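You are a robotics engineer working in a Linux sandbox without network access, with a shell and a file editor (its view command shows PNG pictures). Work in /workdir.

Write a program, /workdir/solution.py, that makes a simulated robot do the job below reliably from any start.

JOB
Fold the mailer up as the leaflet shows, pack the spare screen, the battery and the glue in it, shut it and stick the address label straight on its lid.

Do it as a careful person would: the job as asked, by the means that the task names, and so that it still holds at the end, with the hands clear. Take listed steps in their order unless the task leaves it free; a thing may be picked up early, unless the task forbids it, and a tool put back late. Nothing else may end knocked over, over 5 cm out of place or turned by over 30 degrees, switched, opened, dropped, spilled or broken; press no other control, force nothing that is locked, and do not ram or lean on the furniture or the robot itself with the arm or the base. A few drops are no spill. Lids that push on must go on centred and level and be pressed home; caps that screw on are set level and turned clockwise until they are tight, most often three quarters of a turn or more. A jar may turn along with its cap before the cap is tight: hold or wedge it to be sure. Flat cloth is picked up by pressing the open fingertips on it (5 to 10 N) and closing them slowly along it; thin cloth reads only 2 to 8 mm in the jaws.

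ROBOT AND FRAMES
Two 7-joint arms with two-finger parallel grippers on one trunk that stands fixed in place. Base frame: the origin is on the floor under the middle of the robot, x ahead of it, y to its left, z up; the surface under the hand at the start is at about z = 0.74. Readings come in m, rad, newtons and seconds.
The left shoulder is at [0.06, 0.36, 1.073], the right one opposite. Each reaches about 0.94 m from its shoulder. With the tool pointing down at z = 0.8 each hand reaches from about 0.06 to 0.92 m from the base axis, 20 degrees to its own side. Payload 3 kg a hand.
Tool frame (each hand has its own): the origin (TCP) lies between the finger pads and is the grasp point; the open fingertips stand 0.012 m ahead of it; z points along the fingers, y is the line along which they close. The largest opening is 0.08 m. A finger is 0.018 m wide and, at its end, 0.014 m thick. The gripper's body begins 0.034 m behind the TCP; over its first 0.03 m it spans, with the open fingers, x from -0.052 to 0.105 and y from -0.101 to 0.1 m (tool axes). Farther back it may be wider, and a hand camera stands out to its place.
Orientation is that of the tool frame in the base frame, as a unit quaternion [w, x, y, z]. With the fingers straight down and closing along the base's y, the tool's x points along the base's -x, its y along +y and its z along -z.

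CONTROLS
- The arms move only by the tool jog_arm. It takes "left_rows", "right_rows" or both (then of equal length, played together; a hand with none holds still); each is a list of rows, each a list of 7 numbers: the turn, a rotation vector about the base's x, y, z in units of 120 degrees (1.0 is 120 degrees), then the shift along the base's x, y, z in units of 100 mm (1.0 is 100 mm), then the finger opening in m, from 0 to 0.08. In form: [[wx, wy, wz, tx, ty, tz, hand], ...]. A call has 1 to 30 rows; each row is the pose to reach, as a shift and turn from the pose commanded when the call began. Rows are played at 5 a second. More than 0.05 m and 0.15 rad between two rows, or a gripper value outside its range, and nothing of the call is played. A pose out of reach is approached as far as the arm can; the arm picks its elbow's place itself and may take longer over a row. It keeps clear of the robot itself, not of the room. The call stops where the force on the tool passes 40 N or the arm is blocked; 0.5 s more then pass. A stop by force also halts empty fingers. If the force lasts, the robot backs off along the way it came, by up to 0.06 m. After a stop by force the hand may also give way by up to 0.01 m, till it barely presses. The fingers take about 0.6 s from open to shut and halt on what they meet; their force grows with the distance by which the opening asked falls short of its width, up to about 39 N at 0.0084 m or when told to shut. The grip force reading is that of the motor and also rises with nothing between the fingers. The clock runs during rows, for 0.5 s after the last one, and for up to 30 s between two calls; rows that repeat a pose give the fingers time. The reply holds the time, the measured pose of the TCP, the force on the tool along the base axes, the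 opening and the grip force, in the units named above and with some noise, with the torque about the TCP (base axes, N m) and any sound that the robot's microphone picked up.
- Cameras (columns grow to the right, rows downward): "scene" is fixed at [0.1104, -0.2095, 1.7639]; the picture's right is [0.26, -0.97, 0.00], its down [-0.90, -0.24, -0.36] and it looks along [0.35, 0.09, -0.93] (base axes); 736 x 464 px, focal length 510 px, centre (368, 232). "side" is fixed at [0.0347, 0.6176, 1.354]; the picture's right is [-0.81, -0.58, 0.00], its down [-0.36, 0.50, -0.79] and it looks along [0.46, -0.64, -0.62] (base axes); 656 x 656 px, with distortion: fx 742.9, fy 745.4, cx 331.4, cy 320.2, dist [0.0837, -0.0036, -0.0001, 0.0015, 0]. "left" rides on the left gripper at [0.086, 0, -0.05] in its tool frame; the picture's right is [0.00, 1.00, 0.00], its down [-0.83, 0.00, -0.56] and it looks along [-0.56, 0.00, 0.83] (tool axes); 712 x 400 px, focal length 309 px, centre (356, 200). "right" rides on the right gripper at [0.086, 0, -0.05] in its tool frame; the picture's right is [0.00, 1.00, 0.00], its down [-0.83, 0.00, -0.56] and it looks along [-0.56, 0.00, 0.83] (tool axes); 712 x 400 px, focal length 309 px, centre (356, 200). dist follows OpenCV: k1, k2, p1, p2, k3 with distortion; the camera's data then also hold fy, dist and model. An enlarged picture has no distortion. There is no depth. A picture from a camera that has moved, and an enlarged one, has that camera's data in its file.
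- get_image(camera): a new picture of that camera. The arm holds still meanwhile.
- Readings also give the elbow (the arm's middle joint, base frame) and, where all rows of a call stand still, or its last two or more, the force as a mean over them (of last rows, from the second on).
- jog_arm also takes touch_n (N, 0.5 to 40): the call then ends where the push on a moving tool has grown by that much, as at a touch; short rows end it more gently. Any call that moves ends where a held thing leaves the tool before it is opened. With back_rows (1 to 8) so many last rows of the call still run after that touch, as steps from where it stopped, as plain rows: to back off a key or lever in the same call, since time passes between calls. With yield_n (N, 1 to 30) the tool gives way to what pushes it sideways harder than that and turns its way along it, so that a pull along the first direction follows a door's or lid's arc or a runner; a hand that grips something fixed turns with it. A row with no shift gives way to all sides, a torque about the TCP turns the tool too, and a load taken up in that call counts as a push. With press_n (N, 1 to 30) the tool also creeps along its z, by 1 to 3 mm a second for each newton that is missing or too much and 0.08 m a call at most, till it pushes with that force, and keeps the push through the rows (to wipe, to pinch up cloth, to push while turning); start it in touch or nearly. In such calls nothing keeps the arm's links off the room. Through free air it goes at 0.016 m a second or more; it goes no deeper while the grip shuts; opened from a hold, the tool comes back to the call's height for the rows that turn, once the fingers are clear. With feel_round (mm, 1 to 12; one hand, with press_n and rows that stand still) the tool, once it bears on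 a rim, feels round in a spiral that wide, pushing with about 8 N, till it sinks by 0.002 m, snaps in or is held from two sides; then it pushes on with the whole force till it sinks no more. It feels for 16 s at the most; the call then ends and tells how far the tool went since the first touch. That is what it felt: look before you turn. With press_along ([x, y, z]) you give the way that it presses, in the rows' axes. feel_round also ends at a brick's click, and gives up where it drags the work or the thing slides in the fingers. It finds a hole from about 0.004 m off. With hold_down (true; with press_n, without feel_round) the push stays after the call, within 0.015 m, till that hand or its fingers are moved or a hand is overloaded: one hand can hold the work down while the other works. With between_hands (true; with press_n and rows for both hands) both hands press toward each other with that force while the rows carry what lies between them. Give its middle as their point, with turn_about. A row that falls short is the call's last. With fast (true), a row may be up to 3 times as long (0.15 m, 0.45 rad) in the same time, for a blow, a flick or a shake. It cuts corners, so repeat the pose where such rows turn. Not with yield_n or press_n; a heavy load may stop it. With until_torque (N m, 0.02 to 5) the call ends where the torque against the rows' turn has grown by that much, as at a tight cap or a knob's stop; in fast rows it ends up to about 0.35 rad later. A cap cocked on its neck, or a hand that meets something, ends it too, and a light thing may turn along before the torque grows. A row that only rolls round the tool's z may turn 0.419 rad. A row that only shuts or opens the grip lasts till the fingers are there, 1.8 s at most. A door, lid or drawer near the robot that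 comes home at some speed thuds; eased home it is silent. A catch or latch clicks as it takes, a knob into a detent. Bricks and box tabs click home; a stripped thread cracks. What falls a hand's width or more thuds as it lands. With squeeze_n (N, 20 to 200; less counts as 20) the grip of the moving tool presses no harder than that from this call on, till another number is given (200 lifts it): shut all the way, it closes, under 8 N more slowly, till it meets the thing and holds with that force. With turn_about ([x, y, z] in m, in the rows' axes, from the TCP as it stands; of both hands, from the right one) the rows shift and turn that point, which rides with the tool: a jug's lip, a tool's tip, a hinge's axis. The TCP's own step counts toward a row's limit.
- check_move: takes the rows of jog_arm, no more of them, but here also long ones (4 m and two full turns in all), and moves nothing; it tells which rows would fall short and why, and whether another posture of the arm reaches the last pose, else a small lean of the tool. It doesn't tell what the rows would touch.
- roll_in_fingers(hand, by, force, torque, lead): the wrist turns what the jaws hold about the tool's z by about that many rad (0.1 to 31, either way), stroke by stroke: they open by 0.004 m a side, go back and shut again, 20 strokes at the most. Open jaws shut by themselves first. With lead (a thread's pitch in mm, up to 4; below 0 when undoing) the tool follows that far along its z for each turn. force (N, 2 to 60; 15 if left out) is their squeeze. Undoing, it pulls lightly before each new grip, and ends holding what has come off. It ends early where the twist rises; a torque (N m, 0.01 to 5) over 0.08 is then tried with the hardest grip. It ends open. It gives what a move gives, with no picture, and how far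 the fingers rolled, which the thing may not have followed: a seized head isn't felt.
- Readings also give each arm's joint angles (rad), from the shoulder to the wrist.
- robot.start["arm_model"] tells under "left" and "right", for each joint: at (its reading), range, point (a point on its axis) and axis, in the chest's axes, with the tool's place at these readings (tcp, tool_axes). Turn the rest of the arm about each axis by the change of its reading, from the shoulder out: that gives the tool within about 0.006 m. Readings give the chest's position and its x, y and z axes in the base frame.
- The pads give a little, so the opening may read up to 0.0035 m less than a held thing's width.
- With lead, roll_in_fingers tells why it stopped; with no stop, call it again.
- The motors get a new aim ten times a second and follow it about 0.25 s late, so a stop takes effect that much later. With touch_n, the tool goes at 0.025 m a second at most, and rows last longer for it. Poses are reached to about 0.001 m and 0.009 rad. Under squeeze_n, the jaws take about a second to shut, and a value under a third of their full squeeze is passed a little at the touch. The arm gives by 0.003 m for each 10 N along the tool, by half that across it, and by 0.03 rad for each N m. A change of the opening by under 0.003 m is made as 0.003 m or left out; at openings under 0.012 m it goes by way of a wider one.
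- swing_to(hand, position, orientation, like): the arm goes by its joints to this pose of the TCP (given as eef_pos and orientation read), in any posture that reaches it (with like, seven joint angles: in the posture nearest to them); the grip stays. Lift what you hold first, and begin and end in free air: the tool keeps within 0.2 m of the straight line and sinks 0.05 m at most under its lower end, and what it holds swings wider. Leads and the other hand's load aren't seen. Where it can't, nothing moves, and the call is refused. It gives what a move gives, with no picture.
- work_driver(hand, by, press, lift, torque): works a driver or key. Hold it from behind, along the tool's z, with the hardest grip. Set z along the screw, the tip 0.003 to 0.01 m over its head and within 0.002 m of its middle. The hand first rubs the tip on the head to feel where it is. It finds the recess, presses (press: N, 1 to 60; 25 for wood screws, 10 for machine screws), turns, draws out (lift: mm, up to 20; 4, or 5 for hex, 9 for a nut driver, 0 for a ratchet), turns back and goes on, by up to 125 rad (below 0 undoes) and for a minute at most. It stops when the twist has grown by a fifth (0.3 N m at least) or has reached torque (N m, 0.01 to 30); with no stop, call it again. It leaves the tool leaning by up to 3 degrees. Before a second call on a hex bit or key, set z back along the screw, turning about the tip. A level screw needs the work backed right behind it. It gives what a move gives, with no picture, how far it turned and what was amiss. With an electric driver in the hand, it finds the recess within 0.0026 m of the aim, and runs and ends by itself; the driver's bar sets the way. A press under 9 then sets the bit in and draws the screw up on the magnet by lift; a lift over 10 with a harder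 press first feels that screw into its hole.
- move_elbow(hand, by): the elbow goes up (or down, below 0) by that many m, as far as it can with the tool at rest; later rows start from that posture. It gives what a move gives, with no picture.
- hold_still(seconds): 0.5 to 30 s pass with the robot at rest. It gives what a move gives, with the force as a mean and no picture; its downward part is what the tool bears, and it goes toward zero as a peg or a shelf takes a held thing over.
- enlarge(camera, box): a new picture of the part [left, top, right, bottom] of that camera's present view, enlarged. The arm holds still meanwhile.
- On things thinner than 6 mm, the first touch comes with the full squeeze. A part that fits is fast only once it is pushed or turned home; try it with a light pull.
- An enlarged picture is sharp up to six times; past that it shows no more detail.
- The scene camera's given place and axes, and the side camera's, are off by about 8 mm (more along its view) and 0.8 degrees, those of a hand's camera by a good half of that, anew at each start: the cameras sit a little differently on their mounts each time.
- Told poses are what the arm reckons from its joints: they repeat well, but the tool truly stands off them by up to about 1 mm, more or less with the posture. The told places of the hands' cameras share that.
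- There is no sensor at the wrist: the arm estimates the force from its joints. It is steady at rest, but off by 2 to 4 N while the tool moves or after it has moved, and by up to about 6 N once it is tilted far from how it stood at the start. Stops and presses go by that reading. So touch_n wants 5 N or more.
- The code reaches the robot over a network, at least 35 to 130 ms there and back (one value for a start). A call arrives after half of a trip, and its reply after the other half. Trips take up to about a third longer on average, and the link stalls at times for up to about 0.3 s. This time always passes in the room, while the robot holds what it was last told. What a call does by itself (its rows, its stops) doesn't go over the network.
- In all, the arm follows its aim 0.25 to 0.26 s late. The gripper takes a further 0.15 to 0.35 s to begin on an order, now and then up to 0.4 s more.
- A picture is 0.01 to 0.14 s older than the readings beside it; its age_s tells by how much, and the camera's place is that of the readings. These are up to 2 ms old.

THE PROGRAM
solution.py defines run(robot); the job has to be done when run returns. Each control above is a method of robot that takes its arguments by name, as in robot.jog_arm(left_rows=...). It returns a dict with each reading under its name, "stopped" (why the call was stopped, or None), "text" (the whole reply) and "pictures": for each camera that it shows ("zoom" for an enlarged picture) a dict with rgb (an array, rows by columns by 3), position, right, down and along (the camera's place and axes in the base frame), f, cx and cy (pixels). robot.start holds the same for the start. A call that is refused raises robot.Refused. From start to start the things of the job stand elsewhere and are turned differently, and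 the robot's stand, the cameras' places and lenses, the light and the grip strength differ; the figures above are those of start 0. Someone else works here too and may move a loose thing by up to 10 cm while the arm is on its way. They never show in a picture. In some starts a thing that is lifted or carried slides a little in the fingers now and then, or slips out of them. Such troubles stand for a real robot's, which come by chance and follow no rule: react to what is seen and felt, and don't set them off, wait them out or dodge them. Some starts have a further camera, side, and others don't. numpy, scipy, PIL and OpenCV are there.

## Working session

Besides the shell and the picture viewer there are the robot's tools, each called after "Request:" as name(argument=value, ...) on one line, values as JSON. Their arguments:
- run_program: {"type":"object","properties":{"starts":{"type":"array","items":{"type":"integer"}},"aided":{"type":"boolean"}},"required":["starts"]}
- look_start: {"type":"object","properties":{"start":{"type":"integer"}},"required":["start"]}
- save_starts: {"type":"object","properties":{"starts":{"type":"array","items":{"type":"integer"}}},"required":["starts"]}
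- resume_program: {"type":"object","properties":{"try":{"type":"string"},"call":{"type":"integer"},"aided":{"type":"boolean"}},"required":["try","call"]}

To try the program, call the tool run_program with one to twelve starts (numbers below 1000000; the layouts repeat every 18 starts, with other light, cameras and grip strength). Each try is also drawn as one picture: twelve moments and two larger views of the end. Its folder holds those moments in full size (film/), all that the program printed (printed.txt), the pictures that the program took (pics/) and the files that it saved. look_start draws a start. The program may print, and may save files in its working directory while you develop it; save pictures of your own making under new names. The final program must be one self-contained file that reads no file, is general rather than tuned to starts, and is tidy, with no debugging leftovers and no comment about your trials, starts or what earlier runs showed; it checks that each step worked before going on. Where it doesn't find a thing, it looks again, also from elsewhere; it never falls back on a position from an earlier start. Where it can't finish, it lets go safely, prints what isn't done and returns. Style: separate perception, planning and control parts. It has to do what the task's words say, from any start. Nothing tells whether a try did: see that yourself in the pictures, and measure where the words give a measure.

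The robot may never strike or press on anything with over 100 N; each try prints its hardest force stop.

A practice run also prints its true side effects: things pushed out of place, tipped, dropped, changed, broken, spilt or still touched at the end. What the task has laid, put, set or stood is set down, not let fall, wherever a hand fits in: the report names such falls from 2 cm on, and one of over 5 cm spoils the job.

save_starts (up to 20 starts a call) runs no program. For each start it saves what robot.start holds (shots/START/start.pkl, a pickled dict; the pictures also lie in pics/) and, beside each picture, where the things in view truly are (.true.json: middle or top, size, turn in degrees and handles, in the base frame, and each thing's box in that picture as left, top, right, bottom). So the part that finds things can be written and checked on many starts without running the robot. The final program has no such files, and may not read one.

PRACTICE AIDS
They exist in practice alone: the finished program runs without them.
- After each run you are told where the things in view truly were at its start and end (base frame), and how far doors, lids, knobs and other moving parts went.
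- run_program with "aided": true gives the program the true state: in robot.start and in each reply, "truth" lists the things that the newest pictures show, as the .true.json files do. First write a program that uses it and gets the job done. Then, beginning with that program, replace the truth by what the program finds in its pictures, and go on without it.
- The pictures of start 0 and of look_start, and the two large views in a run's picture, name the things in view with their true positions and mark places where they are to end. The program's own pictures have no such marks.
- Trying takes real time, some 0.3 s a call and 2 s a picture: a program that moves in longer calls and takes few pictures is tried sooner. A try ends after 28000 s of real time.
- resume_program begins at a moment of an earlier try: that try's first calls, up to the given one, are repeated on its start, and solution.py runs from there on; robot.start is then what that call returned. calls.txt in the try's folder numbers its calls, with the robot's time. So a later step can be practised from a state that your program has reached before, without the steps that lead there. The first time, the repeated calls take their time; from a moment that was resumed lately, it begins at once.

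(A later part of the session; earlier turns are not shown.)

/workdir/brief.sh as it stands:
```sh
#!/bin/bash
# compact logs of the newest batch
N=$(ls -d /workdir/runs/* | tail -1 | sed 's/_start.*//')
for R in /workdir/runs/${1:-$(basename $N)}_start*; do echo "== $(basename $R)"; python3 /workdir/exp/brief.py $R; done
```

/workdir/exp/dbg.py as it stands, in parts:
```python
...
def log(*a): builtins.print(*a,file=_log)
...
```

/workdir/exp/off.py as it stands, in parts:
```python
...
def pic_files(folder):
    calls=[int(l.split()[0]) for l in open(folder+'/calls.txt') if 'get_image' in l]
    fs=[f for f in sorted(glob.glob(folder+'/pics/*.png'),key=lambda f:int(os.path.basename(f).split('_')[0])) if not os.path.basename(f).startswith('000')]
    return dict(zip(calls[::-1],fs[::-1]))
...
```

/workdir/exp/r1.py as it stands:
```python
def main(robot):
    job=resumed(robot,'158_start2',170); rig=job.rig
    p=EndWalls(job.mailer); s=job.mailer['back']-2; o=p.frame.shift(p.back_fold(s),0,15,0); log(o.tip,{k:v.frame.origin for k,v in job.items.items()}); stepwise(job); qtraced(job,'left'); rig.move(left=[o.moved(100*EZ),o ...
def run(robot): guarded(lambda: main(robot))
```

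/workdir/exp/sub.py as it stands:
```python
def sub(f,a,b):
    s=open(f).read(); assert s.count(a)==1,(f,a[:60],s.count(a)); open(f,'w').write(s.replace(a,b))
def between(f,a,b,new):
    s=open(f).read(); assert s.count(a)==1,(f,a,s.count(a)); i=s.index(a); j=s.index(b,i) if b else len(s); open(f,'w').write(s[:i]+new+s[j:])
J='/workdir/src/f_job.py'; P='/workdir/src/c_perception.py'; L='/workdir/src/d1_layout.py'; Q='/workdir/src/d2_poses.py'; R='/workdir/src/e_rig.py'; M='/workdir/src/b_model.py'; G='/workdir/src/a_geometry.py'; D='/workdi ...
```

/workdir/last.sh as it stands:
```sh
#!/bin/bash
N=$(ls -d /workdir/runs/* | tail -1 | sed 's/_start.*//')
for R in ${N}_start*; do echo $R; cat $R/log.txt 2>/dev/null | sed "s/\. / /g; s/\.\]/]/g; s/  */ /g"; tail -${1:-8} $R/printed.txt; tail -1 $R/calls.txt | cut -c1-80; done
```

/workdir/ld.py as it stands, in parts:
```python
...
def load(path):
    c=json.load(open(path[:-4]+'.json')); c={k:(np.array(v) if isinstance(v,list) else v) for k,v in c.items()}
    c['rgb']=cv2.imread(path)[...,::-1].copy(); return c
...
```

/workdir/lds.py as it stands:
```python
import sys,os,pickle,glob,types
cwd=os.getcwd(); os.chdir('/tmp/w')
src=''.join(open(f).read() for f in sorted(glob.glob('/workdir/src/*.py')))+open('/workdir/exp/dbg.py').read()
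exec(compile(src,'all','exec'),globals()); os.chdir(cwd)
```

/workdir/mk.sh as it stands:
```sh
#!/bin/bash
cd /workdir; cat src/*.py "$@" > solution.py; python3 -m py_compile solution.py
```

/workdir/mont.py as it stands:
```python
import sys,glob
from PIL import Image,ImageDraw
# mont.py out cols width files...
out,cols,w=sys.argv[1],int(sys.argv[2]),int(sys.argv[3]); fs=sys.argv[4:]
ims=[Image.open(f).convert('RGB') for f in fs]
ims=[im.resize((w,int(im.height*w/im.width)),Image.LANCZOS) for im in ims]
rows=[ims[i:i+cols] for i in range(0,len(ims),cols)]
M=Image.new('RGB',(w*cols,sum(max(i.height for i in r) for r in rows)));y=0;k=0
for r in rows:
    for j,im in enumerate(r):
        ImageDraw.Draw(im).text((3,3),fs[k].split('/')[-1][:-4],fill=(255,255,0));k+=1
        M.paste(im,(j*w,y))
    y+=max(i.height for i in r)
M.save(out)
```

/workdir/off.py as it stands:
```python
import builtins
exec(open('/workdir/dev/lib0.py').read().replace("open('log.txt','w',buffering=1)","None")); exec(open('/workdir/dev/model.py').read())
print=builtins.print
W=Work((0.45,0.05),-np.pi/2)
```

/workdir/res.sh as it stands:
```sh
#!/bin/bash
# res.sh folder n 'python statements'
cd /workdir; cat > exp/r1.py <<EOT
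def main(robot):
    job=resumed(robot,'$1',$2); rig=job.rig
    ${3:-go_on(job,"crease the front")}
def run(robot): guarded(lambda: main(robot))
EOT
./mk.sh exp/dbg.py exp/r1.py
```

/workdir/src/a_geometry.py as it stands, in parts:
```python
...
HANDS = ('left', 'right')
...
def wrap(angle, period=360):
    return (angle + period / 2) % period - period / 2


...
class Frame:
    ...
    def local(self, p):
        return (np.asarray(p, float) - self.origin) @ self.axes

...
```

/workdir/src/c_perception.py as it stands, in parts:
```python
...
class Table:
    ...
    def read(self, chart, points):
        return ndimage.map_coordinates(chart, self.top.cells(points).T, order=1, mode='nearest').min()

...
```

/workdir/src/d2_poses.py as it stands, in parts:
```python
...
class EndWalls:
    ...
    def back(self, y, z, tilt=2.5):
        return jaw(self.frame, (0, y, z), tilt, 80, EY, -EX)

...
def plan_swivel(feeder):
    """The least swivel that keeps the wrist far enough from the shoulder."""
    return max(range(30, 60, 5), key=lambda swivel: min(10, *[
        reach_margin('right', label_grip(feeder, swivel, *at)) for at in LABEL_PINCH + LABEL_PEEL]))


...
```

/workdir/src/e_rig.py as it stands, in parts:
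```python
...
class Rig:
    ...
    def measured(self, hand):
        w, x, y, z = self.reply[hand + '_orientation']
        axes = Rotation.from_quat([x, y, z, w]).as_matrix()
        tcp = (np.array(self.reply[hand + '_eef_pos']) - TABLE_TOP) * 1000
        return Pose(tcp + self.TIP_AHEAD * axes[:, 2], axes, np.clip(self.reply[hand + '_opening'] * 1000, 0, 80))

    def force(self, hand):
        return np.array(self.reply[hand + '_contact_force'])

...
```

```bash
cd /workdir; cat exp/brief.py; ./brief.sh
```

```text
import sys,re
R=sys.argv[1]; out=[]; steps=[]
for l in open(R+'/log.txt'):
    l=l.strip()
    m=re.match(r'#(\d+) (\w+)(.*)',l)
    if m and m[2]=='look':
        F=int(re.search(r'\|F(\d+)',l)[1]); e=re.search(r'err (\S+)',l); s=float(re.search(r' s(\d\.\d+)',l)[1])
        bad=F>36 or ' in ' in l or 'gap' in l or 'tilt' in l or s<0.66 or (e and max(abs(int(v)) for v in e[1].split(','))>2) or any(abs(int(a)-int(b))>9 for a,b in re.findall(r'=(-?\d+)\((-?\d+)\)',l))
        out.append('\n'+l+'\n' if bad else f'@{m[1]}')
    elif m and m[2]=='STOP':
        if 'left the tool' in l: out.append('~')
        else: out.append('[STOP'+m[1]+re.sub(r'stopped in |the force on the tool | hand','',m[3])[:28]+']')
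    elif m and m[2]=='heard': out.append('('+l.split(': ')[1][:5]+')')
    elif m and m[2] not in('fold','raise_sides','press_wall_down'): out.append(''.join(w[:2] for w in m[2].split('_'))+''.join('.'+w[0] for w in m[3].split()))
    elif not m: out.append('\n'+l+'\n')
print(re.sub(r'\s*\n\s*','\n',' '.join(out)).strip())
print(open(R+"/printed.txt").read().strip().split("\n")[-1][:100])
== 161_start10
survey [ 2. -0. -0.] [-0.  0. -0.] [ -5. -10.  27.] [2. 2. 1.] [ 3. -4. -0.] places (490, 20, 16) (400, 140, 20)
seas.b
located #11 battery moved 82 err [-8.  6.  0.]
sedo.b seas.g
located #32 glue moved 17 err [ 2.  7. -5.]
located #34 glue moved 22 err [3. 0. 2.]
located #40 glue moved 30 err [ 4. -7. 11.]
located #44 glue moved 32 err [ 1.  3. -0.]
located #48 glue moved 20 err [ 1.  9. -7.]
located #50 glue moved 23 err [3. 1. 1.]
sedo.g seas.s.s sedo.s.s @94 cabyco @119 cabyco @140 cabyco @173 crfr @189 crtu @205 foba @225 fofr
#244 look 488,18,-2 s0.94 err 2,-1,0 F=88(89) Lfe=-1(-15) Rfe=-2(-15) |F26
cabytu
#249 ['right hand out of reach, approached as far as the arm can: row 2 (row 2: the arm would meet the other arm; short by 0.004 m and 0.0 rad)']
wi wi
Not done: turn the left back ear in, turn the left front ear in, turn the right back ear in, turn th
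== 161_start3
survey [ 1.  0. -0.] [-0.  0.  0.] [0. 1. 0.] [-1.  0. -1.] [-2. -0. -1.] places (590, -30, 49) (470, 20, 54)
seas.g
located #13 glue moved 3 err [-0.  4. -0.]
sedo.g [STOP19 row 6 (left): changed by as]
located #24 glue moved 2 err [-4.  0.  0.]
seas.s.s
located #30 spare screen moved 2 err [ 4.  2. -0.]
[STOP32 row 5 (left): changed by as]
located #36 spare screen moved 79 err [ 3. -2. -0.]
located #42 spare screen moved 4 err [4. 2. 0.]
sedo.s.s
located #53 spare screen moved 1 err [-5. -1.  0.]
seas.b
located #57 battery moved 7 err [-6.  5.  0.]
located #59 battery moved 4 err [-9.  7.  0.]
sedo.b
located #70 battery moved 1 err [-10.  -0.   0.]
@80 cabyco @114 cabyco @149 crfr @165 crtu @181 foba @201 fofr @220 cabytu @235 fobaea.l @255 fofrea.l @271 fobaea.r @291 fofrea.r @307 stfr @321 stba @337 crli @357 losi prliho.r (click)
rim 87/92
prliho.l ~ (click)
rim 89/91
@425 fotu @445 fowi.l
#463 look 486,23,-89 s0.93 err 1,1,-0 LID=-67(-65) Lwing=98(95) Rbe=98(89) |F14 in 0.00,0.00,0.00
fowi.r
#480 look 486,23,-89 s0.93 err 0,0,-0 LID=-67(-65) Rbe=98(89) Rwing=97(92) |F19 in 0.00,0.00,0.00
pa.s.s
located #484 spare screen moved 0 err [-5. -1.  0.]
located #486 spare screen moved 1 err [-6. -1.  0.]
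#506 look 486,23,-89 s0.76 err 0,1,-0 Rbe=98(89) |F4 in 0.67,0.00,0.02
pa.b
located #510 battery moved 6 err [-4. -0.  0.]
located #512 battery moved 9 err [-13.  -1.   0.]
#532 look 485,23,-89 s0.77 err 0,0,0  |F4 in 0.14,0.57,0.05
pa.g
located #536 glue moved 1 err [-5.  0.  0.]
located #538 glue moved 1 err [-6. -0.  0.]
#558 look 486,23,-89 s0.75 err 1,-0,0 Rbe=98(89) |F3 in 0.11,0.14,0.63
shli @581 stla pela
laid [-5.  8.] 0.3
laid [-0.  0.] 0.2
[STOP612 row 4 (left): passed its li] wi @624
laid [ 3. 15.] 0.2
The mailer is folded, packed, shut and labelled.
== 161_start4
survey [-1.  1.  1.] [-3.  2.  0.] [-3.  2.  1.] [-1.  3.  1.] [-0.  0.  0.] places (540, -30, 47) (460, 30, 20)
seas.b
located #13 battery moved 3 err [1. 5. 1.]
sedo.b [STOP19 row 6 (left): changed by as]
located #24 battery moved 2 err [-5. -0.  1.]
seas.s.s
located #28 spare screen moved 1 err [-4.  3. -0.]
located #30 spare screen moved 3 err [-6.  4.  1.]
sedo.s.s
located #41 spare screen moved 2 err [-6. -1. -0.]
seas.g
located #45 glue moved 4 err [-5.  2.  0.]
located #47 glue moved 1 err [-6.  2.  1.]
sedo.g
located #58 glue moved 1 err [-5.  1. -0.]
@68 cabyco @87 crfr @103 crtu @119 foba @139 fofr @158 cabytu @173 fobaea.l @193 fofrea.l @209 fobaea.r @229 fofrea.r @245 stfr @259 stba @275 crli @295 losi prliho.r ~ (click)
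rim 87/92
prliho.l ~ ~ ~
rim 40/76
#392 look 474,17,-89 s0.89 err -1,3,0 F=90(90) B=89 LID=3(2) Low=55(52) Ltop=53(40) Liw=62(75) Row=88(90) Rtop=90(86) Riw=90(93) Rbe=96(89) |F29
losi prliho.l (click)
rim 89/90
@433 fotu @453 fowi.l
#471 look 479,23,-87 s0.93 err 1,2,0 LID=-67(-64) Lwing=99(95) Rbe=96(89) |F17 in 0.00,0.00,0.00
fowi.r
#488 look 481,22,-86 s0.91 err 2,1,1 LID=-67(-64) Rbe=96(89) Rwing=96(94) |F14 in 0.00,0.00,0.00
pa.s.s
located #492 spare screen moved 0 err [-6. -1.  0.]
located #494 spare screen moved 1 err [-6. -0.  0.]
#514 look 481,22,-87 s0.76 err 1,1,0 Rbe=96(89) |F6 in 0.67,0.00,0.02
pa.b
located #518 battery moved 0 err [-5. -0.  0.]
located #520 battery moved 1 err [-6. -0.  1.]
#540 look 480,22,-87 s0.77 err 0,1,0 Rbe=96(89) |F5 in 0.17,0.57,0.04
pa.g
located #544 glue moved 0 err [-5.  1. -0.]
located #546 glue moved 2 err [-6.  1. -1.]
#566 look 481,22,-87 s0.76 err 1,1,0 Rbe=96(89) |F5 in 0.13,0.14,0.65
shli @589 stla pela
laid [-3. -1.] 0.1
@630
laid [-0. -2.] 1.2
The mailer is folded, packed, shut and labelled.
== 161_start6
survey [-1.  1. -0.] [0. 1. 0.] [ 1.  2. -0.] [ 0.  1. -1.] [ 1. -2. -0.] places (590, -120, 5) (470, 20, 41)
seas.b
located #13 battery moved 7 err [-10.  -1.   0.]
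sedo.b seas.g sedo.g seas.s.s sedo.s.s
located #58 spare screen moved 1 err [-4. -1.  0.]
@68 cabyco @95 cabyco @118 cabyco @139 cabyco @156 crfr @172 crtu @188 foba @208 fofr
#227 look 590,-123,0 s0.93 err 1,1,0 F=93(90) Lfe=-18(-17) Rfe=-18(-17) |F22 gap(22, 'l7/blade#218')
cabytu @243 fobaea.l @263 fofrea.l @279 fobaea.r @299 fofrea.r @315 stfr @329 stba @345 crli @365 losi prliho.r (click)
rim 87/92
prliho.l ~ (click)
rim 89/90
@421 fotu @441 fowi.l
#459 look 488,24,-89 s0.94 err 0,1,-0 LID=-66(-64) Lwing=97(94) Rbe=96(89) |F17 in 0.00,0.00,0.00
fowi.r ~
#478 look 489,24,-90 s0.93 err 0,1,0 LID=-66(-64) Rbe=96(89) Rwing=98(95) |F19 in 0.00,0.00,0.00
pa.s.s
located #482 spare screen moved 0 err [-4. -0.  0.]
located #484 spare screen moved 1 err [-5. -0.  0.]
#504 look 489,23,-89 s0.77 err 0,0,1 Rbe=96(89) |F3 in 0.64,0.00,0.03
pa.b
located #508 battery moved 0 err [-4.  0.  0.]
located #510 battery moved 1 err [-4.  0.  0.]
#530 look 488,23,-90 s0.77 err 1,1,0 Rbe=96(89) |F3 in 0.17,0.57,0.03
pa.g
located #536 glue moved 1 err [-4.  0.  0.]
#556 look 488,23,-90 s0.77 err 1,1,0 Rbe=96(89) |F4 in 0.13,0.14,0.61
shli @579 stla pela wi @609 stla pela ~ wi @640 stla pela ~ wi @671 stla pela wi @701 wi
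Not done: stick the label on
== 161_start7
survey [0. 1. 1.] [-1.  5.  0.] [-3.  2.  1.] [0. 4. 0.] [4. 2. 0.] places (540, -30, 32) (470, 20, 52)
seas.b
located #13 battery moved 3 err [ 5. -0.  0.]
sedo.b
located #24 battery moved 1 err [-5.  0.  0.]
seas.s.s
located #30 spare screen moved 1 err [4. 3. 0.]
sedo.s.s
located #41 spare screen moved 2 err [-7.  1.  1.]
seas.g
located #45 glue moved 7 err [-6.  1. -1.]
located #47 glue moved 2 err [-8.  0.  0.]
sedo.g
located #58 glue moved 3 err [-0.  4.  1.]
@68 cabyco @109 crfr @125 crtu @141 foba
#161 look 538,-24,-1 s0.94 err 1,3,1 B=91(90) LID=4(5) Lbe=-17(-16) Rbe=-19(-16) |F25 lim(0.01, 'rq7#142')
fofr
#180 look 539,-21,-0 s0.92 err 1,3,1 F=94(90) Lfe=-21(-20) Rfe=-20(-20) |F24 lim(0.01, 'lq7#162')
cabytu @195 fobaea.l
#215 look 475,23,-90 s0.94 err 0,3,0 B=78 Lfe=-30(-31) Lbe=93(86) |F23
fofrea.l
#231 look 476,23,-90 s0.93 err 0,3,1 F=82 Lfe=93(87) Lbe=92(86) |F22
fobaea.r @251 fofrea.r @267 stfr @281 stba @297 crli
#317 look 479,25,-90 s0.92 err -0,2,0 Low=-1(0) Liw=31(30) Lfe=93(87) Lbe=91(86) Row=0(0) Riw=28(29) Rbe=99(89) |F15
losi prliho.r (click)
rim 87/92
prliho.l (click)
rim 89/90
#378 look 481,26,-89 s0.88 err 1,1,1 F=91 B=89 LID=5(4) Low=88(90) Ltop=90(89) Liw=90(90) Row=91(90) Rtop=90(86) Riw=90(93) Rbe=99(89) |F29
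fotu
#398 look 481,30,-89 s0.94 err 1,2,1 LID=-65(-64) T=59(61) Rbe=99(89) |F16
fowi.l
#415 look 480,34,-89 s0.91 err 0,2,-0 LID=-41(-37) Lwing=37(38) Rbe=99(89) |F20
fotu
#435 look 482,38,-89 s0.93 err 2,3,0 LID=-63(-61) T=60(61) Rbe=99(89) |F13
fowi.l ~
#454 look 482,42,-89 s0.93 err 2,3,0 LID=-64(-62) Lwing=99(95) Rbe=99(89) |F17 in 0.00,0.00,0.00
cabytu
#469 look 469,20,-90 s0.92 err 1,4,-0 Rbe=99(89) |F4 in 0.00,0.00,0.00
fowi.r
#486 look 470,22,-89 s0.92 err 1,3,1 LID=-63(-62) Rbe=99(89) Rwing=93(90) |F18 in 0.00,0.00,0.00
pa.s.s
located #490 spare screen moved 1 err [-6.  1.  1.]
located #492 spare screen moved 2 err [-7.  1.  1.]
#512 look 471,23,-90 s0.76 err 1,4,0 Rbe=99(89) |F4 in 0.66,0.00,0.01
pa.b
located #516 battery moved 6 err [-11.   1.   0.]
located #518 battery moved 2 err [-11.   1.   1.]
#538 look 471,22,-90 s0.76 err 1,3,0 Rbe=99(89) |F3 in 0.13,0.58,0.03
pa.g
located #542 glue moved 0 err [-0.  4.  1.]
located #544 glue moved 2 err [-0.  6.  1.]
#564 look 471,22,-90 s0.73 err 1,3,0 Rbe=99(89) |F4 in 0.11,0.12,0.61
shli
#587 look 471,24,-90 s0.92 err 0,2,0 LID=87(92) T=88(88) Rbe=99(89) |F18
stla pela
laid [-1.  3.] 0.4
#628 look 474,22,-90 s0.71 err 1,2,0 LID=86(92) Rbe=99(89) |F15 lim(0.0, 'rq1#611')
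laid [0. 1.] 1.0
The mailer is folded, packed, shut and labelled.
== 161_start8
survey [-0. -1.  0.] [-0.  1.  0.] [ 2.  0. -0.] [ 2. -0. -1.] [-2. -0. -1.] places (450, -30, 26) (400, 20, 23)
seas.b sedo.b seas.s.s sedo.s.s [STOP36 row 6 (left): changed by as] seas.g sedo.g @68 cabyco @96 cabyco @113 crfr @129 crtu @145 foba @165 fofr @184 cabytu @199 fobaea.l @219 fofrea.l @235 fobaea.r @255 fofrea.r @271 stfr @285 stba @301 crli @321 losi prliho.r (click)
rim 88/91
prliho.l (click)
rim 89/90
#376 look 410,20,-90 s0.91 err 0,0,0 F=90 B=89 LID=3(2) Low=90(90) Ltop=90(89) Liw=90(90) Lfe=84(89) Lbe=95(89) Row=90(90) Rtop=90(87) Riw=90(92) Rfe=95(89) |F37
fotu @396 fowi.l
#413 look 414,22,-91 s0.94 err 2,0,-1 LID=-67(-64) Lfe=83(89) Lbe=95(89) Lwing=96(92) Rfe=95(89) |F21 in 0.00,0.00,0.00
fowi.r
#431 look 414,21,-91 s0.94 err 2,0,0 LID=-66(-64) Lfe=83(89) Lbe=95(89) Rfe=95(89) Rwing=98(94) |F20 in 0.00,0.00,0.00
pa.s.s
#457 look 415,21,-91 s0.77 err 2,0,-0 Lfe=83(89) Lbe=95(89) Rfe=95(89) |F5 in 0.66,0.00,0.03
pa.b
#483 look 414,21,-91 s0.77 err 2,-1,-0 Lfe=83(89) Lbe=95(89) Rfe=95(89) |F4 in 0.16,0.59,0.04
pa.g
#509 look 414,21,-91 s0.77 err 2,-1,-0 Lfe=83(89) Lbe=95(89) Rfe=95(89) |F4 in 0.12,0.13,0.66
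shli @532 stla pela
laid [-1.  1.] 0.7
#573 look 416,22,-91 s0.71 err 1,-0,-0 Lfe=83(89) Lbe=95(89) Rfe=95(89) |F14 gap(18, 'hand/hand#550') lim(0.03, 'rq5#553')
laid [-1.  1.] 0.1
The mailer is folded, packed, shut and labelled.
```

```bash
cd /workdir; sed -n '/#579 look/,$p' runs/161_start6/log.txt | cut -c1-200; cat > /tmp/p.py <<'E'
exec(open('/workdir/exp/off.py').read())
F=pic_files('/workdir/runs/161_start6'); L=[f for n,f in sorted(F.items()) if 579<n<645]; print([(n,os.path.basename(f)) for n,f in sorted(F.items()) if 579<n<645])
E
python3 /tmp/p.py
```

```text
#579 look 488,26,-90 s0.93 err 0,1,0 LID=86(92) T=90(88) Rbe=96(89) |F20
#579 stick_label
#579 peel_label
#597 withdraw
#609 look 488,26,-90 s0.94 err 0,1,0 LID=86(92) Rbe=96(89) |F4
#609 stick_label
#609 peel_label
  #623 STOP stopped in row 7 (right hand): the held thing left the tool; the commanded pose is now the measured one
#628 withdraw
#640 look 489,26,-90 s0.94 err 1,1,0 LID=86(92) Rbe=96(89) |F11
#640 stick_label
#640 peel_label
  #654 STOP stopped in row 11 (right hand): the held thing left the tool; the commanded pose is now the measured one
#659 withdraw
#671 look 488,25,-90 s0.93 err 0,0,0 LID=86(92) Rbe=96(89) |F11
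#671 stick_label
#671 peel_label
#689 withdraw
#701 look 488,26,-90 s0.94 err 0,1,0 LID=86(92) Rbe=96(89) |F10
#701 withdraw
[(581, '640_left.png'), (582, '641_right.png'), (584, '643_right.png'), (597, '657_left.png'), (604, '664_left.png'), (605, '665_right.png'), (607, '667_left.png'), (608, '668_right.png'), (611, '671_left.png'), (612, '672_right.png'), (614, '674_right.png'), (628, '689_left.png'), (635, '696_left.png'), (636, '697_right.png'), (638, '699_left.png'), (639, '700_right.png'), (642, '703_left.png'), (643, '704_right.png')]
```

```bash
cd /workdir; python3 mont.py /tmp/m.png 2 600 runs/161_start6/pics/{643_right,657_left,674_right,689_left}.png; cat > /tmp/p.py <<'E'
exec(open('/workdir/exp/off.py').read())
st=pickle.load(open('/workdir/runs/161_start6/state579.pkl','rb')); print(dict(st['label']))
for n in (609,640,671,701):
    st=pickle.load(open(f'/workdir/runs/161_start6/state{n}.pkl','rb')); print({k:round(v,1) for k,v in st['label'].items()}, plan_swivel(st['label'].frame))
E
python3 /tmp/p.py
```

```text
{'x': np.float64(658.1364812430372), 'y': np.float64(-430.8555020932295), 'yaw': np.float64(-108.45416409562387), 'z': 75}
{'x': np.float64(657.8), 'y': np.float64(-429.8), 'yaw': np.float64(-108.2), 'z': 75} 30
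{'x': np.float64(672.7), 'y': np.float64(-435.1), 'yaw': np.float64(-107.3), 'z': 75} 30
{'x': np.float64(681.1), 'y': np.float64(-438.2), 'yaw': np.float64(-106.8), 'z': 75} 30
{'x': np.float64(684.2), 'y': np.float64(-439.3), 'yaw': np.float64(-106.0), 'z': 75} 30
```

View /tmp/m.png

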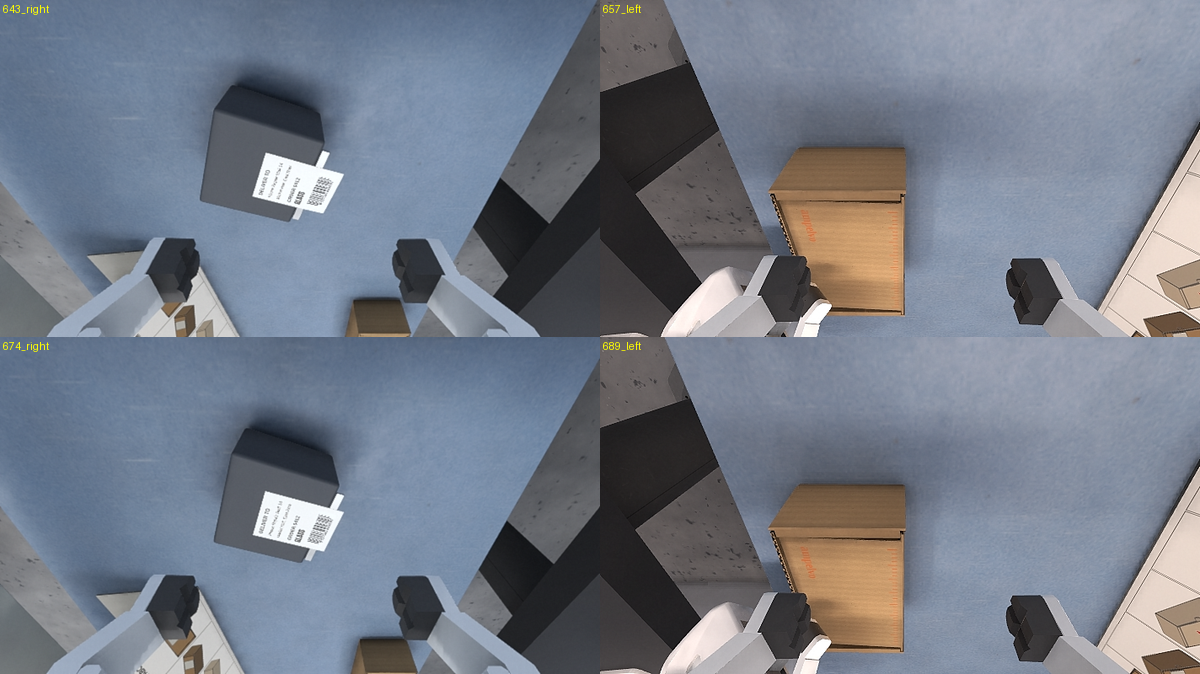

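```bash
cd /workdir; cat >> exp/dbg.py <<'E'
def label_traced(job):
    move=job.rig.move
    def m(*a,**k):
        try: return move(*a,**k)
        finally:
            rig=job.rig; spy=rig.robot; t=spy.T.get('address label'); f=job.label.frame if rig.aim['right'].tip[1]<-200 else job.mailer.frame
            log(f'#{spy.n}',*[f"{h[0]}{f.local(rig.measured(h).tip)}o{rig.measured(h).opening:.1f}F{f.axes.T@rig.force(h)}" for h in HANDS if h in k],
                t and spy.fresh['address label']==spy.n and f"label {np.round(f.local(np.array(t['centre'])*1000-(0,0,740)),1).tolist()} y{wrap(t['yaw']-f.yaw):.0f} t{t['tilt']}",f'gap{spy.gap}' if spy.gap[0]<40 else ''); spy.gap=(999,'')
    job.rig.move=m
E
./res.sh 161_start6 579 "label_traced(job); job.peel_label()"
```

```text
(no output)
```

Request:
resume_program(try="161_start6", call=579, aided=true)

```text
start 6: the program ran to its end; ended at 1239 s after 15 calls; force stops 0; side effects: order label is still touched; picture: runs/162_start6/film.png
truly, at the start (base frame, m): mailer middle [0.531, -0.107, 0.741], turned -126.0 degrees; spare screen middle [0.491, 0.115, 0.748], turned -160.0 degrees; mailer inside top [0.534, -0.109, 0.743], turned -126.0 degrees; battery middle [0.584, 0.305, 0.748], turned 9.0 degrees; glue middle [0.658, 0.202, 0.749], turned 57.0 degrees; address label middle [0.657, -0.429, 0.815], turned -108.0 degrees; mailer right back ear middle [0.532, -0.24, 0.741], turned to 0.0 degrees (shut 90.0, open 0.0); mailer right lid wing middle [0.6, -0.283, 0.741], turned to 0.0 degrees (shut 90.0, open 0.0); mailer back wall middle [0.596, -0.155, 0.741], turned to -0.0 degrees (shut 90.0, open 0.0); mailer lid middle [0.661, -0.203, 0.741], turned to -0.0 degrees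 (shut 90.0, open 0.0); mailer right outer wall middle [0.459, -0.204, 0.741], turned to -0.0 degrees (shut 90.0, open 0.0); mailer tuck flap middle [0.722, -0.248, 0.741], turned to -0.0 degrees (shut 90.0, open 0.0); mailer right wall top middle [0.438, -0.233, 0.741], turned to -0.0 degrees (shut 90.0, open 0.0); mailer right inner wall middle [0.417, -0.261, 0.741], turned to -0.0 degrees (shut 90.0, open 0.0); mailer left lid wing middle [0.72, -0.121, 0.741], turned to 0.0 degrees (shut 90.0, open 0.0); mailer left back ear middle [0.658, -0.069, 0.741], turned to 0.0 degrees (shut 90.0, open 0.0)
truly, at the end (base frame, m): mailer middle [0.488, 0.025, 0.741], turned -90.0 degrees; spare screen middle [0.49, 0.027, 0.751], turned -90.0 degrees; mailer inside top [0.492, 0.025, 0.743], turned -90.0 degrees; battery middle [0.491, 0.023, 0.767], turned -90.0 degrees; glue middle [0.49, 0.021, 0.784], turned 91.0 degrees; address label middle [0.695, -0.442, 0.862], turned -108.0 degrees; label feeder middle [0.696, -0.442, 0.777], turned -109.0 degrees; mailer left wall top middle [0.488, 0.11, 0.807], turned to 89.1 degrees (shut 90.0, open 0.0); mailer left outer wall middle [0.488, 0.114, 0.774], turned to 89.6 degrees (shut 90.0, open 0.0); mailer left lid wing middle [0.49, 0.1, 0.781], turned to 93.8 degrees (shut 90.0, open 0.0); mailer left front ear middle [0.46, 0.11, 0.773], turned to 89.4 degrees (shut 90.0, open 0.0); mailer left inner wall middle [0.488, 0.106, 0.775], turned to 90.2 degrees (shut 90.0, open 0.0); mailer left back ear middle [0.515, 0.11, 0.772], turned to 89.4 degrees (shut 90.0, open 0.0); mailer lid middle [0.489, 0.025, 0.804], turned to 91.5 degrees (shut 90.0, open 0.0); mailer front wall middle [0.439, 0.025, 0.774], turned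 to 89.4 degrees (shut 90.0, open 0.0); mailer tuck flap middle [0.442, 0.025, 0.773], turned to 88.1 degrees (shut 90.0, open 0.0)
truly, parts that move: mailer right back ear turns from 90 (shut) to 0 (open) degrees: 0 at the start, -30.1 to 147.9 on the way, 89.4 at the end; mailer right lid wing turns from 90 (shut) to 0 (open) degrees: 0 at the start, 0 to 159.9 on the way, 95.1 at the end; mailer back wall turns from 90 (shut) to 0 (open) degrees: -0 at the start, -0 to 148.8 on the way, 91 at the end; mailer lid turns from 90 (shut) to 0 (open) degrees: -0 at the start, -103.6 to 91.5 on the way, 91.5 at the end; mailer right outer wall turns from 90 (shut) to 0 (open) degrees: -0 at the start, -0.1 to 90.5 on the way, 89.6 at the end; mailer tuck flap turns from 90 (shut) to 0 (open) degrees: -0 at the start, -0.1 to 114.3 on the way, 88.1 at the end; mailer right wall top turns from 90 (shut) to 0 (open) degrees: -0 at the start, -1.1 to 90.6 on the way, 88.7 at the end; mailer right inner wall turns from 90 (shut) to 0 (open) degrees: -0 at the start, -0 to 131.8 on the way, 90.7 at the end
```

```bash
cd /workdir; ./last.sh | cut -c1-200
```

```text
/workdir/runs/162_start6
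#580 peel_label
#581 l[-605 -495 450]o80.0F[-0 -1 0] r[ -35 -305 450]o79.8F[-1 -1 0] label [-1.4, -1.7, 75.0] y0 t0 
#584 r[ 85 27 229]o79.8F[-1 -1 0] label [-1.4, -1.7, 75.0] y0 t0 
#586 l[-606 -491 449]o80.0F[-0 -1 0] r[ 86 27 280]o79.8F[-1 -1 -0] label [-0.2, -1.0, 75.0] y0 t0 
#590 r[ -0 -35 76]o27.9F[-0 -0 -2] label [-0.2, -1.0, 75.0] y0 t0 
#591 r[ -0 -30 81]o27.9F[-0 -0 -3] label [-0.2, -1.0, 75.0] y0 t0 
#592 r[ 1 -26 86]o11.8F[-1 -0 -3] label [1.1, 7.8, 81.0] y-1 t9 
#593 r[ 0 -24 91]o0.4F[-2 8 4] label [1.1, 11.0, 85.0] y-1 t3 
#594 r[ -0 15 150]o0.3F[-1 -1 -4] label [0.2, 39.1, 122.0] y0 t49 
594 1238.6 s jog_arm
```

```bash
cd /workdir; cat > /tmp/e.py <<'E'
exec(open('/workdir/exp/sub.py').read())
between(Q,"# The places of the fingertips along the label","LABEL_PEEL",'''# The places of the fingertips along the label and over the table, and their opening. In the pinch, the lower pad
# follows the arc on which the label's free end bends up, so that it does not shove the label back.
LABEL_PINCH = ((-24, 71, 40), (-22.7, 79.2, 34), (-24.2, 84, 27), (-24.2, 88.1, 19), (-23.3, 90.2, 12), (-26.3, 87, 0))
''')
E
python3 /tmp/e.py; ./res.sh 161_start6 579 "label_traced(job); job.stick_label(); job.look(); job.labelled()"
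```

```text
(no output)
```

Request:
resume_program(try="161_start6", call=579, aided=true)

```text
start 6: the program ran to its end; ended at 1299 s after 45 calls; force stops 0; side effects: none; picture: runs/163_start6/film.png
truly, at the start (base frame, m): mailer middle [0.531, -0.107, 0.741], turned -126.0 degrees; spare screen middle [0.491, 0.115, 0.748], turned -160.0 degrees; mailer inside top [0.534, -0.109, 0.743], turned -126.0 degrees; battery middle [0.584, 0.305, 0.748], turned 9.0 degrees; glue middle [0.658, 0.202, 0.749], turned 57.0 degrees; address label middle [0.657, -0.429, 0.815], turned -108.0 degrees; mailer right back ear middle [0.532, -0.24, 0.741], turned to 0.0 degrees (shut 90.0, open 0.0); mailer right lid wing middle [0.6, -0.283, 0.741], turned to 0.0 degrees (shut 90.0, open 0.0); mailer back wall middle [0.596, -0.155, 0.741], turned to -0.0 degrees (shut 90.0, open 0.0); mailer lid middle [0.661, -0.203, 0.741], turned to -0.0 degrees (shut 90.0, open 0.0); mailer right outer wall middle [0.459, -0.204, 0.741], turned to -0.0 degrees (shut 90.0, open 0.0); mailer tuck flap middle [0.722, -0.248, 0.741], turned to -0.0 degrees (shut 90.0, open 0.0); mailer right wall top middle [0.438, -0.233, 0.741], turned to -0.0 degrees (shut 90.0, open 0.0); mailer right inner wall middle [0.417, -0.261, 0.741], turned to -0.0 degrees (shut 90.0, open 0.0); mailer left lid wing middle [0.72, -0.121, 0.741], turned to 0.0 degrees (shut 90.0, open 0.0); mailer left back ear middle [0.658, -0.069, 0.741], turned to 0.0 degrees (shut 90.0, open 0.0)
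truly, at the end (base frame, m): mailer middle [0.49, 0.024, 0.741], turned -90.0 degrees; address label middle [0.49, 0.025, 0.806], turned -90.0 degrees; mailer left wall top middle [0.489, 0.109, 0.807], turned to 89.1 degrees (shut 90.0, open 0.0); mailer left outer wall middle [0.489, 0.113, 0.774], turned to 89.6 degrees (shut 90.0, open 0.0); mailer right wall top middle [0.49, -0.061, 0.807], turned to 88.5 degrees (shut 90.0, open 0.0); mailer left lid wing middle [0.491, 0.1, 0.781], turned to 93.8 degrees (shut 90.0, open 0.0); mailer left inner wall middle [0.489, 0.106, 0.775], turned to 90.3 degrees (shut 90.0, open 0.0); mailer right outer wall middle [0.49, -0.064, 0.774], turned to 89.6 degrees (shut 90.0, open 0.0); mailer lid middle [0.49, 0.024, 0.804], turned to 91.5 degrees (shut 90.0, open 0.0); mailer right lid wing middle [0.492, -0.051, 0.781], turned to 95.0 degrees (shut 90.0, open 0.0); mailer right inner wall middle [0.49, -0.057, 0.775], turned to 90.9 degrees (shut 90.0, open 0.0); mailer front wall middle [0.44, 0.024, 0.774], turned to 89.3 degrees (shut 90.0, open 0.0); mailer tuck flap middle [0.443, 0.024, 0.773], turned to 88.1 degrees (shut 90.0, open 0.0); mailer back wall middle [0.538, 0.024, 0.774], turned to 91.1 degrees (shut 90.0, open 0.0); label feeder middle [0.696, -0.442, 0.777], turned -108.0 degrees
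truly, parts that move: mailer right back ear turns from 90 (shut) to 0 (open) degrees: 0 at the start, 0 to 0 on the way, 0 at the end; mailer right lid wing turns from 90 (shut) to 0 (open) degrees: 0 at the start, 0 to 95.1 on the way, 95 at the end; mailer back wall turns from 90 (shut) to 0 (open) degrees: -0 at the start, -0 to 91.1 on the way, 91.1 at the end; mailer lid turns from 90 (shut) to 0 (open) degrees: -0 at the start, -0 to 91.5 on the way, 91.5 at the end; mailer right outer wall turns from 90 (shut) to 0 (open) degrees: -0 at the start, -0 to 89.6 on the way, 89.6 at the end; mailer tuck flap turns from 90 (shut) to 0 (open) degrees: -0 at the start, -0 to 88.1 on the way, 88.1 at the end; mailer right wall top turns from 90 (shut) to 0 (open) degrees: -0 at the start, -0 to 88.7 on the way, 88.5 at the end; mailer right inner wall turns from 90 (shut) to 0 (open) degrees: -0 at the start, -0 to 90.9 on the way, 90.9 at the end
```

```bash
cd /workdir; ./last.sh | cut -c1-200
```

```text
/workdir/runs/163_start6
#580 stick_label
#580 peel_label
#581 l[-605 -495 450]o80.0F[-0 -1 0] r[ -35 -305 450]o79.8F[-1 -1 0] label [-1.4, -1.7, 75.0] y0 t0 
#584 r[ 85 27 230]o79.8F[-1 -1 0] label [-1.4, -1.7, 75.0] y0 t0 
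#586 l[-607 -491 449]o80.0F[ 0 -0 0] r[ 86 26 280]o79.8F[-1 -0 -0] label [-0.4, -1.1, 75.0] y0 t0 
#590 r[ -0 -24 70]o39.8F[-0 -1 -2] label [-0.4, -1.1, 75.0] y0 t0 
#591 r[ -0 -23 79]o33.9F[-1 -1 -3] label [-0.4, -1.1, 76.0] y0 t0 
#592 r[ -0 -24 84]o26.8F[-0 -0 -3] label [-0.8, -0.2, 80.0] y0 t0 
#593 r[ -0 -24 88]o18.9F[-0 -0 -3] label [-0.1, 1.1, 83.0] y0 t0 
#594 r[ -0 -23 90]o11.8F[-0 -0 -3] label [-0.7, 3.0, 85.0] y0 t0 
#595 r[ 0 -26 87]o0.4F[-1 0 -2] label [0.2, 3.3, 85.0] y0 t0 
#596 r[ -0 15 150]o0.4F[ 0 -0 -3] label [-0.6, 34.6, 127.0] y0 t49 
#597 l[-509 -293 150]o80.0F[-1 -1 3] label [-0.6, 34.6, 127.0] y0 t50 
#598 r[ 0 -11 145]o0.4F[ 1 0 -2] label [-0.4, 8.5, 121.0] y-0 t50 
#599 r[ -0 -23 93]o0.4F[-0 0 -1] label [-0.4, 6.5, 85.0] y1 t21 
laid [-1 2] 0.8
#601 l[11 23 86]o0.0F[1 2 2] label [-0.4, 6.5, 85.0] y-0 t21 gap(37, 'hand/hand#601')
#602 l[11 23 76]o0.0F[-3 -2 14] label [-0.4, 6.5, 84.0] y-0 t29 gap(39, 'hand/hand#602')
#603 r[ -0 -23 94]o8.7F[ 1 0 -2] label [-0.4, 5.5, 82.0] y-0 t25 
#604 r[ -0 -49 93]o8.7F[-1 2 -2] label [-0.4, 0.5, 68.0] y-0 t3 
#605 r[130 -50 110]o8.7F[-2 1 -3] label [-0.4, 0.5, 68.0] y-0 t3 
#606 l[ 10 33 119]o0.0F[-1 0 -0] label [-0.4, 0.5, 66.0] y-0 t2 
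#607 r[130 -50 280]o79.6F[ 0 -0 -4] label [-0.4, 0.5, 66.0] y-0 t2 
#609 l[-389 -276 100]o0.0F[-1 0 0] label [-380.6, -302.3, 66.0] y18 t2 
#610 l[-374 -272 78]o0.0F[-0 -2 0] label [-380.0, -301.0, 66.0] y18 t2 
#611 l[-379 -303 100]o0.0F[ 1 -1 -0] label [-380.0, -301.0, 66.0] y18 t2 
#612 l[-365 -298 79]o0.0F[-1 -2 0] label [-380.0, -301.0, 66.0] y18 t3 
#613 l[-371 -329 99]o0.0F[ 0 1 -0] label [-380.0, -301.0, 66.0] y18 t3 
#614 l[-357 -325 78]o0.0F[ 1 1 -1] label [-380.0, -301.0, 66.0] y18 t3 
#615 l[-357 -324 281]o80.0F[-0 -1 0] r[ -87 -247 330]o79.6F[-1 0 -0] label [-380.0, -301.0, 66.0] y18 t3 
#618 l[-175 136 300]o80.0F[ 0 -1 1] r[174 -86 300]o79.6F[-1 -1 1] label [0.6, 1.5, 66.0] y-0 t3 
#621 l[-176 -85 300]o80.0F[ 0 -0 0] r[175 134 300]o79.6F[-0 0 0] label [0.6, 1.5, 66.0] y-0 t3 
#624 l[-600 -415 330]o80.0F[ 1 -4 1] r[ -87 -247 330]o79.6F[-2 -0 -0] label [-380.0, -301.0, 66.0] y18 t3 
#624 look 490,25,-90 s0.72 err -0,1,0 LID=86(92) |F14 lim(0.1, 'rq5#605')
laid [-1 1] 0.6
624 1299.1 s jog_arm
```

```bash
cd /workdir; sed -n '/#558 look/,$p' runs/161_start3/log.txt | cut -c1-200; ./res.sh 161_start3 581 "label_traced(job); job.stick_label(); job.look(); job.labelled()"
```

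```text
#558 look 486,23,-89 s0.75 err 1,-0,0 Rbe=98(89) |F3 in 0.11,0.14,0.63
#558 shut_lid
#581 look 486,25,-89 s0.92 err -0,0,0 LID=87(92) T=89(88) Rbe=98(89) |F16
#581 stick_label
#581 peel_label
laid [-5.  8.] 0.3
laid [-0.  0.] 0.2
  #612 STOP stopped in row 4 (left hand): the force on the tool passed its limit at 40 N (the readings are from after the stop); the commanded
#612 withdraw
#624 look 473,25,-89 s0.73 err 0,1,-0 Rbe=98(89) |F16 lim(0.0, 'rq5#601')
laid [ 3. 15.] 0.2
```

Request:
resume_program(try="161_start3", call=581, aided=true)

```text
start 3: the program ran to its end; ended at 1303 s after 48 calls; force stops 0; side effects: none; picture: runs/164_start3/film.png
truly, at the start (base frame, m): mailer middle [0.685, -0.036, 0.741], turned 130.0 degrees; spare screen middle [0.485, 0.183, 0.748], turned 38.0 degrees; mailer inside top [0.682, -0.039, 0.743], turned 130.0 degrees; battery middle [0.709, 0.174, 0.748], turned -41.0 degrees; glue middle [0.554, 0.331, 0.749], turned -89.0 degrees; address label middle [0.53, -0.467, 0.815], turned -95.0 degrees; mailer tuck flap middle [0.502, -0.188, 0.741], turned to -0.0 degrees (shut 90.0, open 0.0); mailer lid middle [0.561, -0.139, 0.741], turned to -0.0 degrees (shut 90.0, open 0.0); mailer left lid wing middle [0.626, -0.216, 0.741], turned to 0.0 degrees (shut 90.0, open 0.0); mailer right lid wing middle [0.497, -0.061, 0.741], turned to 0.0 degrees (shut 90.0, open 0.0); mailer back wall middle [0.622, -0.088, 0.741], turned to -0.0 degrees (shut 90.0, open 0.0); mailer left back ear middle [0.692, -0.169, 0.741], turned to 0.0 degrees (shut 90.0, open 0.0); mailer right inner wall middle [0.563, 0.112, 0.741], turned to -0.0 degrees (shut 90.0, open 0.0); mailer right back ear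 middle [0.556, -0.005, 0.741], turned to 0.0 degrees (shut 90.0, open 0.0); mailer right wall top middle [0.585, 0.085, 0.741], turned to -0.0 degrees (shut 90.0, open 0.0); mailer right outer wall middle [0.608, 0.057, 0.741], turned to -0.0 degrees (shut 90.0, open 0.0)
truly, at the end (base frame, m): mailer middle [0.487, 0.024, 0.741], turned -89.0 degrees; spare screen middle [0.488, 0.021, 0.751], turned 92.0 degrees; mailer inside top [0.491, 0.024, 0.743], turned -89.0 degrees; battery middle [0.489, 0.012, 0.767], turned -88.0 degrees; glue middle [0.489, 0.018, 0.784], turned -89.0 degrees; address label middle [0.486, 0.022, 0.806], turned -90.0 degrees; mailer left wall top middle [0.486, 0.109, 0.807], turned to 88.8 degrees (shut 90.0, open 0.0); mailer left outer wall middle [0.486, 0.112, 0.774], turned to 89.6 degrees (shut 90.0, open 0.0); mailer right wall top middle [0.489, -0.062, 0.807], turned to 90.3 degrees (shut 90.0, open 0.0); mailer left lid wing middle [0.488, 0.099, 0.781], turned to 94.3 degrees (shut 90.0, open 0.0); mailer left front ear middle [0.458, 0.108, 0.773], turned to 89.4 degrees (shut 90.0, open 0.0); mailer left inner wall middle [0.486, 0.105, 0.775], turned to 90.6 degrees (shut 90.0, open 0.0); mailer left back ear middle [0.513, 0.109, 0.772], turned to 89.4 degrees (shut 90.0, open 0.0); mailer right outer wall middle [0.489, -0.065, 0.774], turned to 89.6 degrees (shut 90.0, open 0.0); mailer lid middle [0.487, 0.024, 0.804], turned to 91.5 degrees (shut 90.0, open 0.0); mailer right front ear middle [0.461, -0.062, 0.773], turned to 89.4 degrees (shut 90.0, open 0.0)
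truly, parts that move: mailer tuck flap turns from 90 (shut) to 0 (open) degrees: -0 at the start, -0 to 113.1 on the way, 88.1 at the end; mailer lid turns from 90 (shut) to 0 (open) degrees: -0 at the start, -104.5 to 91.5 on the way, 91.5 at the end; mailer left lid wing turns from 90 (shut) to 0 (open) degrees: 0 at the start, 0 to 159.9 on the way, 94.3 at the end; mailer right lid wing turns from 90 (shut) to 0 (open) degrees: 0 at the start, 0 to 156.7 on the way, 92.1 at the end; mailer back wall turns from 90 (shut) to 0 (open) degrees: -0 at the start, -0 to 149.2 on the way, 91.2 at the end; mailer left back ear turns from 90 (shut) to 0 (open) degrees: 0 at the start, -32.1 to 150 on the way, 89.4 at the end; mailer right inner wall turns from 90 (shut) to 0 (open) degrees: -0 at the start, -0 to 140.6 on the way, 89 at the end; mailer right back ear turns from 90 (shut) to 0 (open) degrees: 0 at the start, -32.1 to 149.6 on the way, 89.4 at the end
```

```bash
cd /workdir; ./last.sh | cut -c1-200 | head -32
```

```text
/workdir/runs/164_start3
#582 stick_label
#582 peel_label
#583 l[-749 -222 450]o79.2F[-1 1 1] r[-152 -164 451]o80.0F[0 1 0] label [-0.4, 1.7, 75.0] y1 t0 
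#586 r[ 89 9 231]o80.0F[-1 1 2] label [-0.4, 1.7, 75.0] y1 t0 
#588 l[-751 -218 450]o79.2F[-1 0 1] r[ 89 6 280]o80.0F[-0 -1 -0] label [-0.2, 0.2, 75.0] y0 t0 
#591 r[ 0 -24 71]o40.0F[-0 2 4] label [-0.2, 0.2, 75.0] y0 t0 
#592 r[ -0 -22 80]o34.0F[1 1 1] label [-0.2, 0.2, 76.0] y0 t0 
#593 r[ -0 -24 84]o27.2F[-1 0 0] label [-0.3, 1.2, 79.0] y0 t0 
#594 r[ -0 -24 89]o19.2F[-1 1 -1] label [-0.3, 2.2, 83.0] y0 t0 
#595 r[ 0 -23 91]o12.0F[-1 -0 -0] label [-0.5, 4.2, 85.0] y0 t0 
#596 r[ 0 -26 87]o0.4F[-0 1 0] label [-0.6, 5.2, 85.0] y0 t0 
#597 r[ 0 15 150]o0.4F[-1 1 1] label [-0.4, 35.4, 127.0] y0 t49 
#598 l[-610 -51 150]o79.2F[-2 -1 2] label [-0.4, 35.4, 127.0] y0 t50 
#599 r[ -0 -12 145]o0.4F[-1 1 1] label [-0.8, 9.2, 122.0] y-0 t50 
#600 r[ 0 -22 93]o0.4F[-2 1 3] label [-0.8, 8.2, 85.0] y-0 t21 
laid [-3 3] 0.2
#602 r[ -0 -10 125]o0.4F[-1 0 0] label [-1.7, 11.2, 101.0] y-0 t50 
#603 r[ 3 -15 146]o0.4F[-2 1 1] label [2.2, 6.1, 122.0] y-0 t50 
#604 r[ 4 -25 94]o0.4F[-0 -0 3] label [2.2, 5.1, 85.0] y-1 t21 
laid [0 0] -0.2
#606 l[11 24 86]o0.0F[0 1 1] label [2.1, 4.1, 85.0] y-0 t21 
#607 l[11 24 76]o0.0F[-2 -3 13] label [2.1, 4.1, 84.0] y-1 t31 
#608 r[ 3 -25 93]o8.8F[-1 0 2] label [2.1, 3.1, 82.0] y-1 t25 
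#609 r[ 3 -53 94]o8.8F[-1 2 2] label [3.0, -0.9, 69.0] y-1 t2 
#610 r[134 -54 111]o8.8F[-1 1 1] label [3.0, -0.9, 68.0] y-1 t2 
#611 l[ 10 33 119]o0.0F[ 0 -0 0] label [3.0, -0.9, 66.0] y-1 t2 
#612 r[133 -53 280]o79.6F[-1 1 1] label [3.0, -0.9, 66.0] y-1 t2 
#614 l[-490 -61 100]o0.0F[-1 1 3] label [-483.1, -89.0, 66.0] y5 t2 
#615 l[-475 -59 78]o0.0F[-1 0 1] label [-483.1, -88.0, 66.0] y5 t2 
#616 l[-487 -89 100]o0.0F[-1 1 2] label [-483.1, -88.0, 66.0] y5 t2 
#617 l[-472 -87 78]o0.0F[-2 0 1] label [-483.1, -88.0, 66.0] y5 t3 
```

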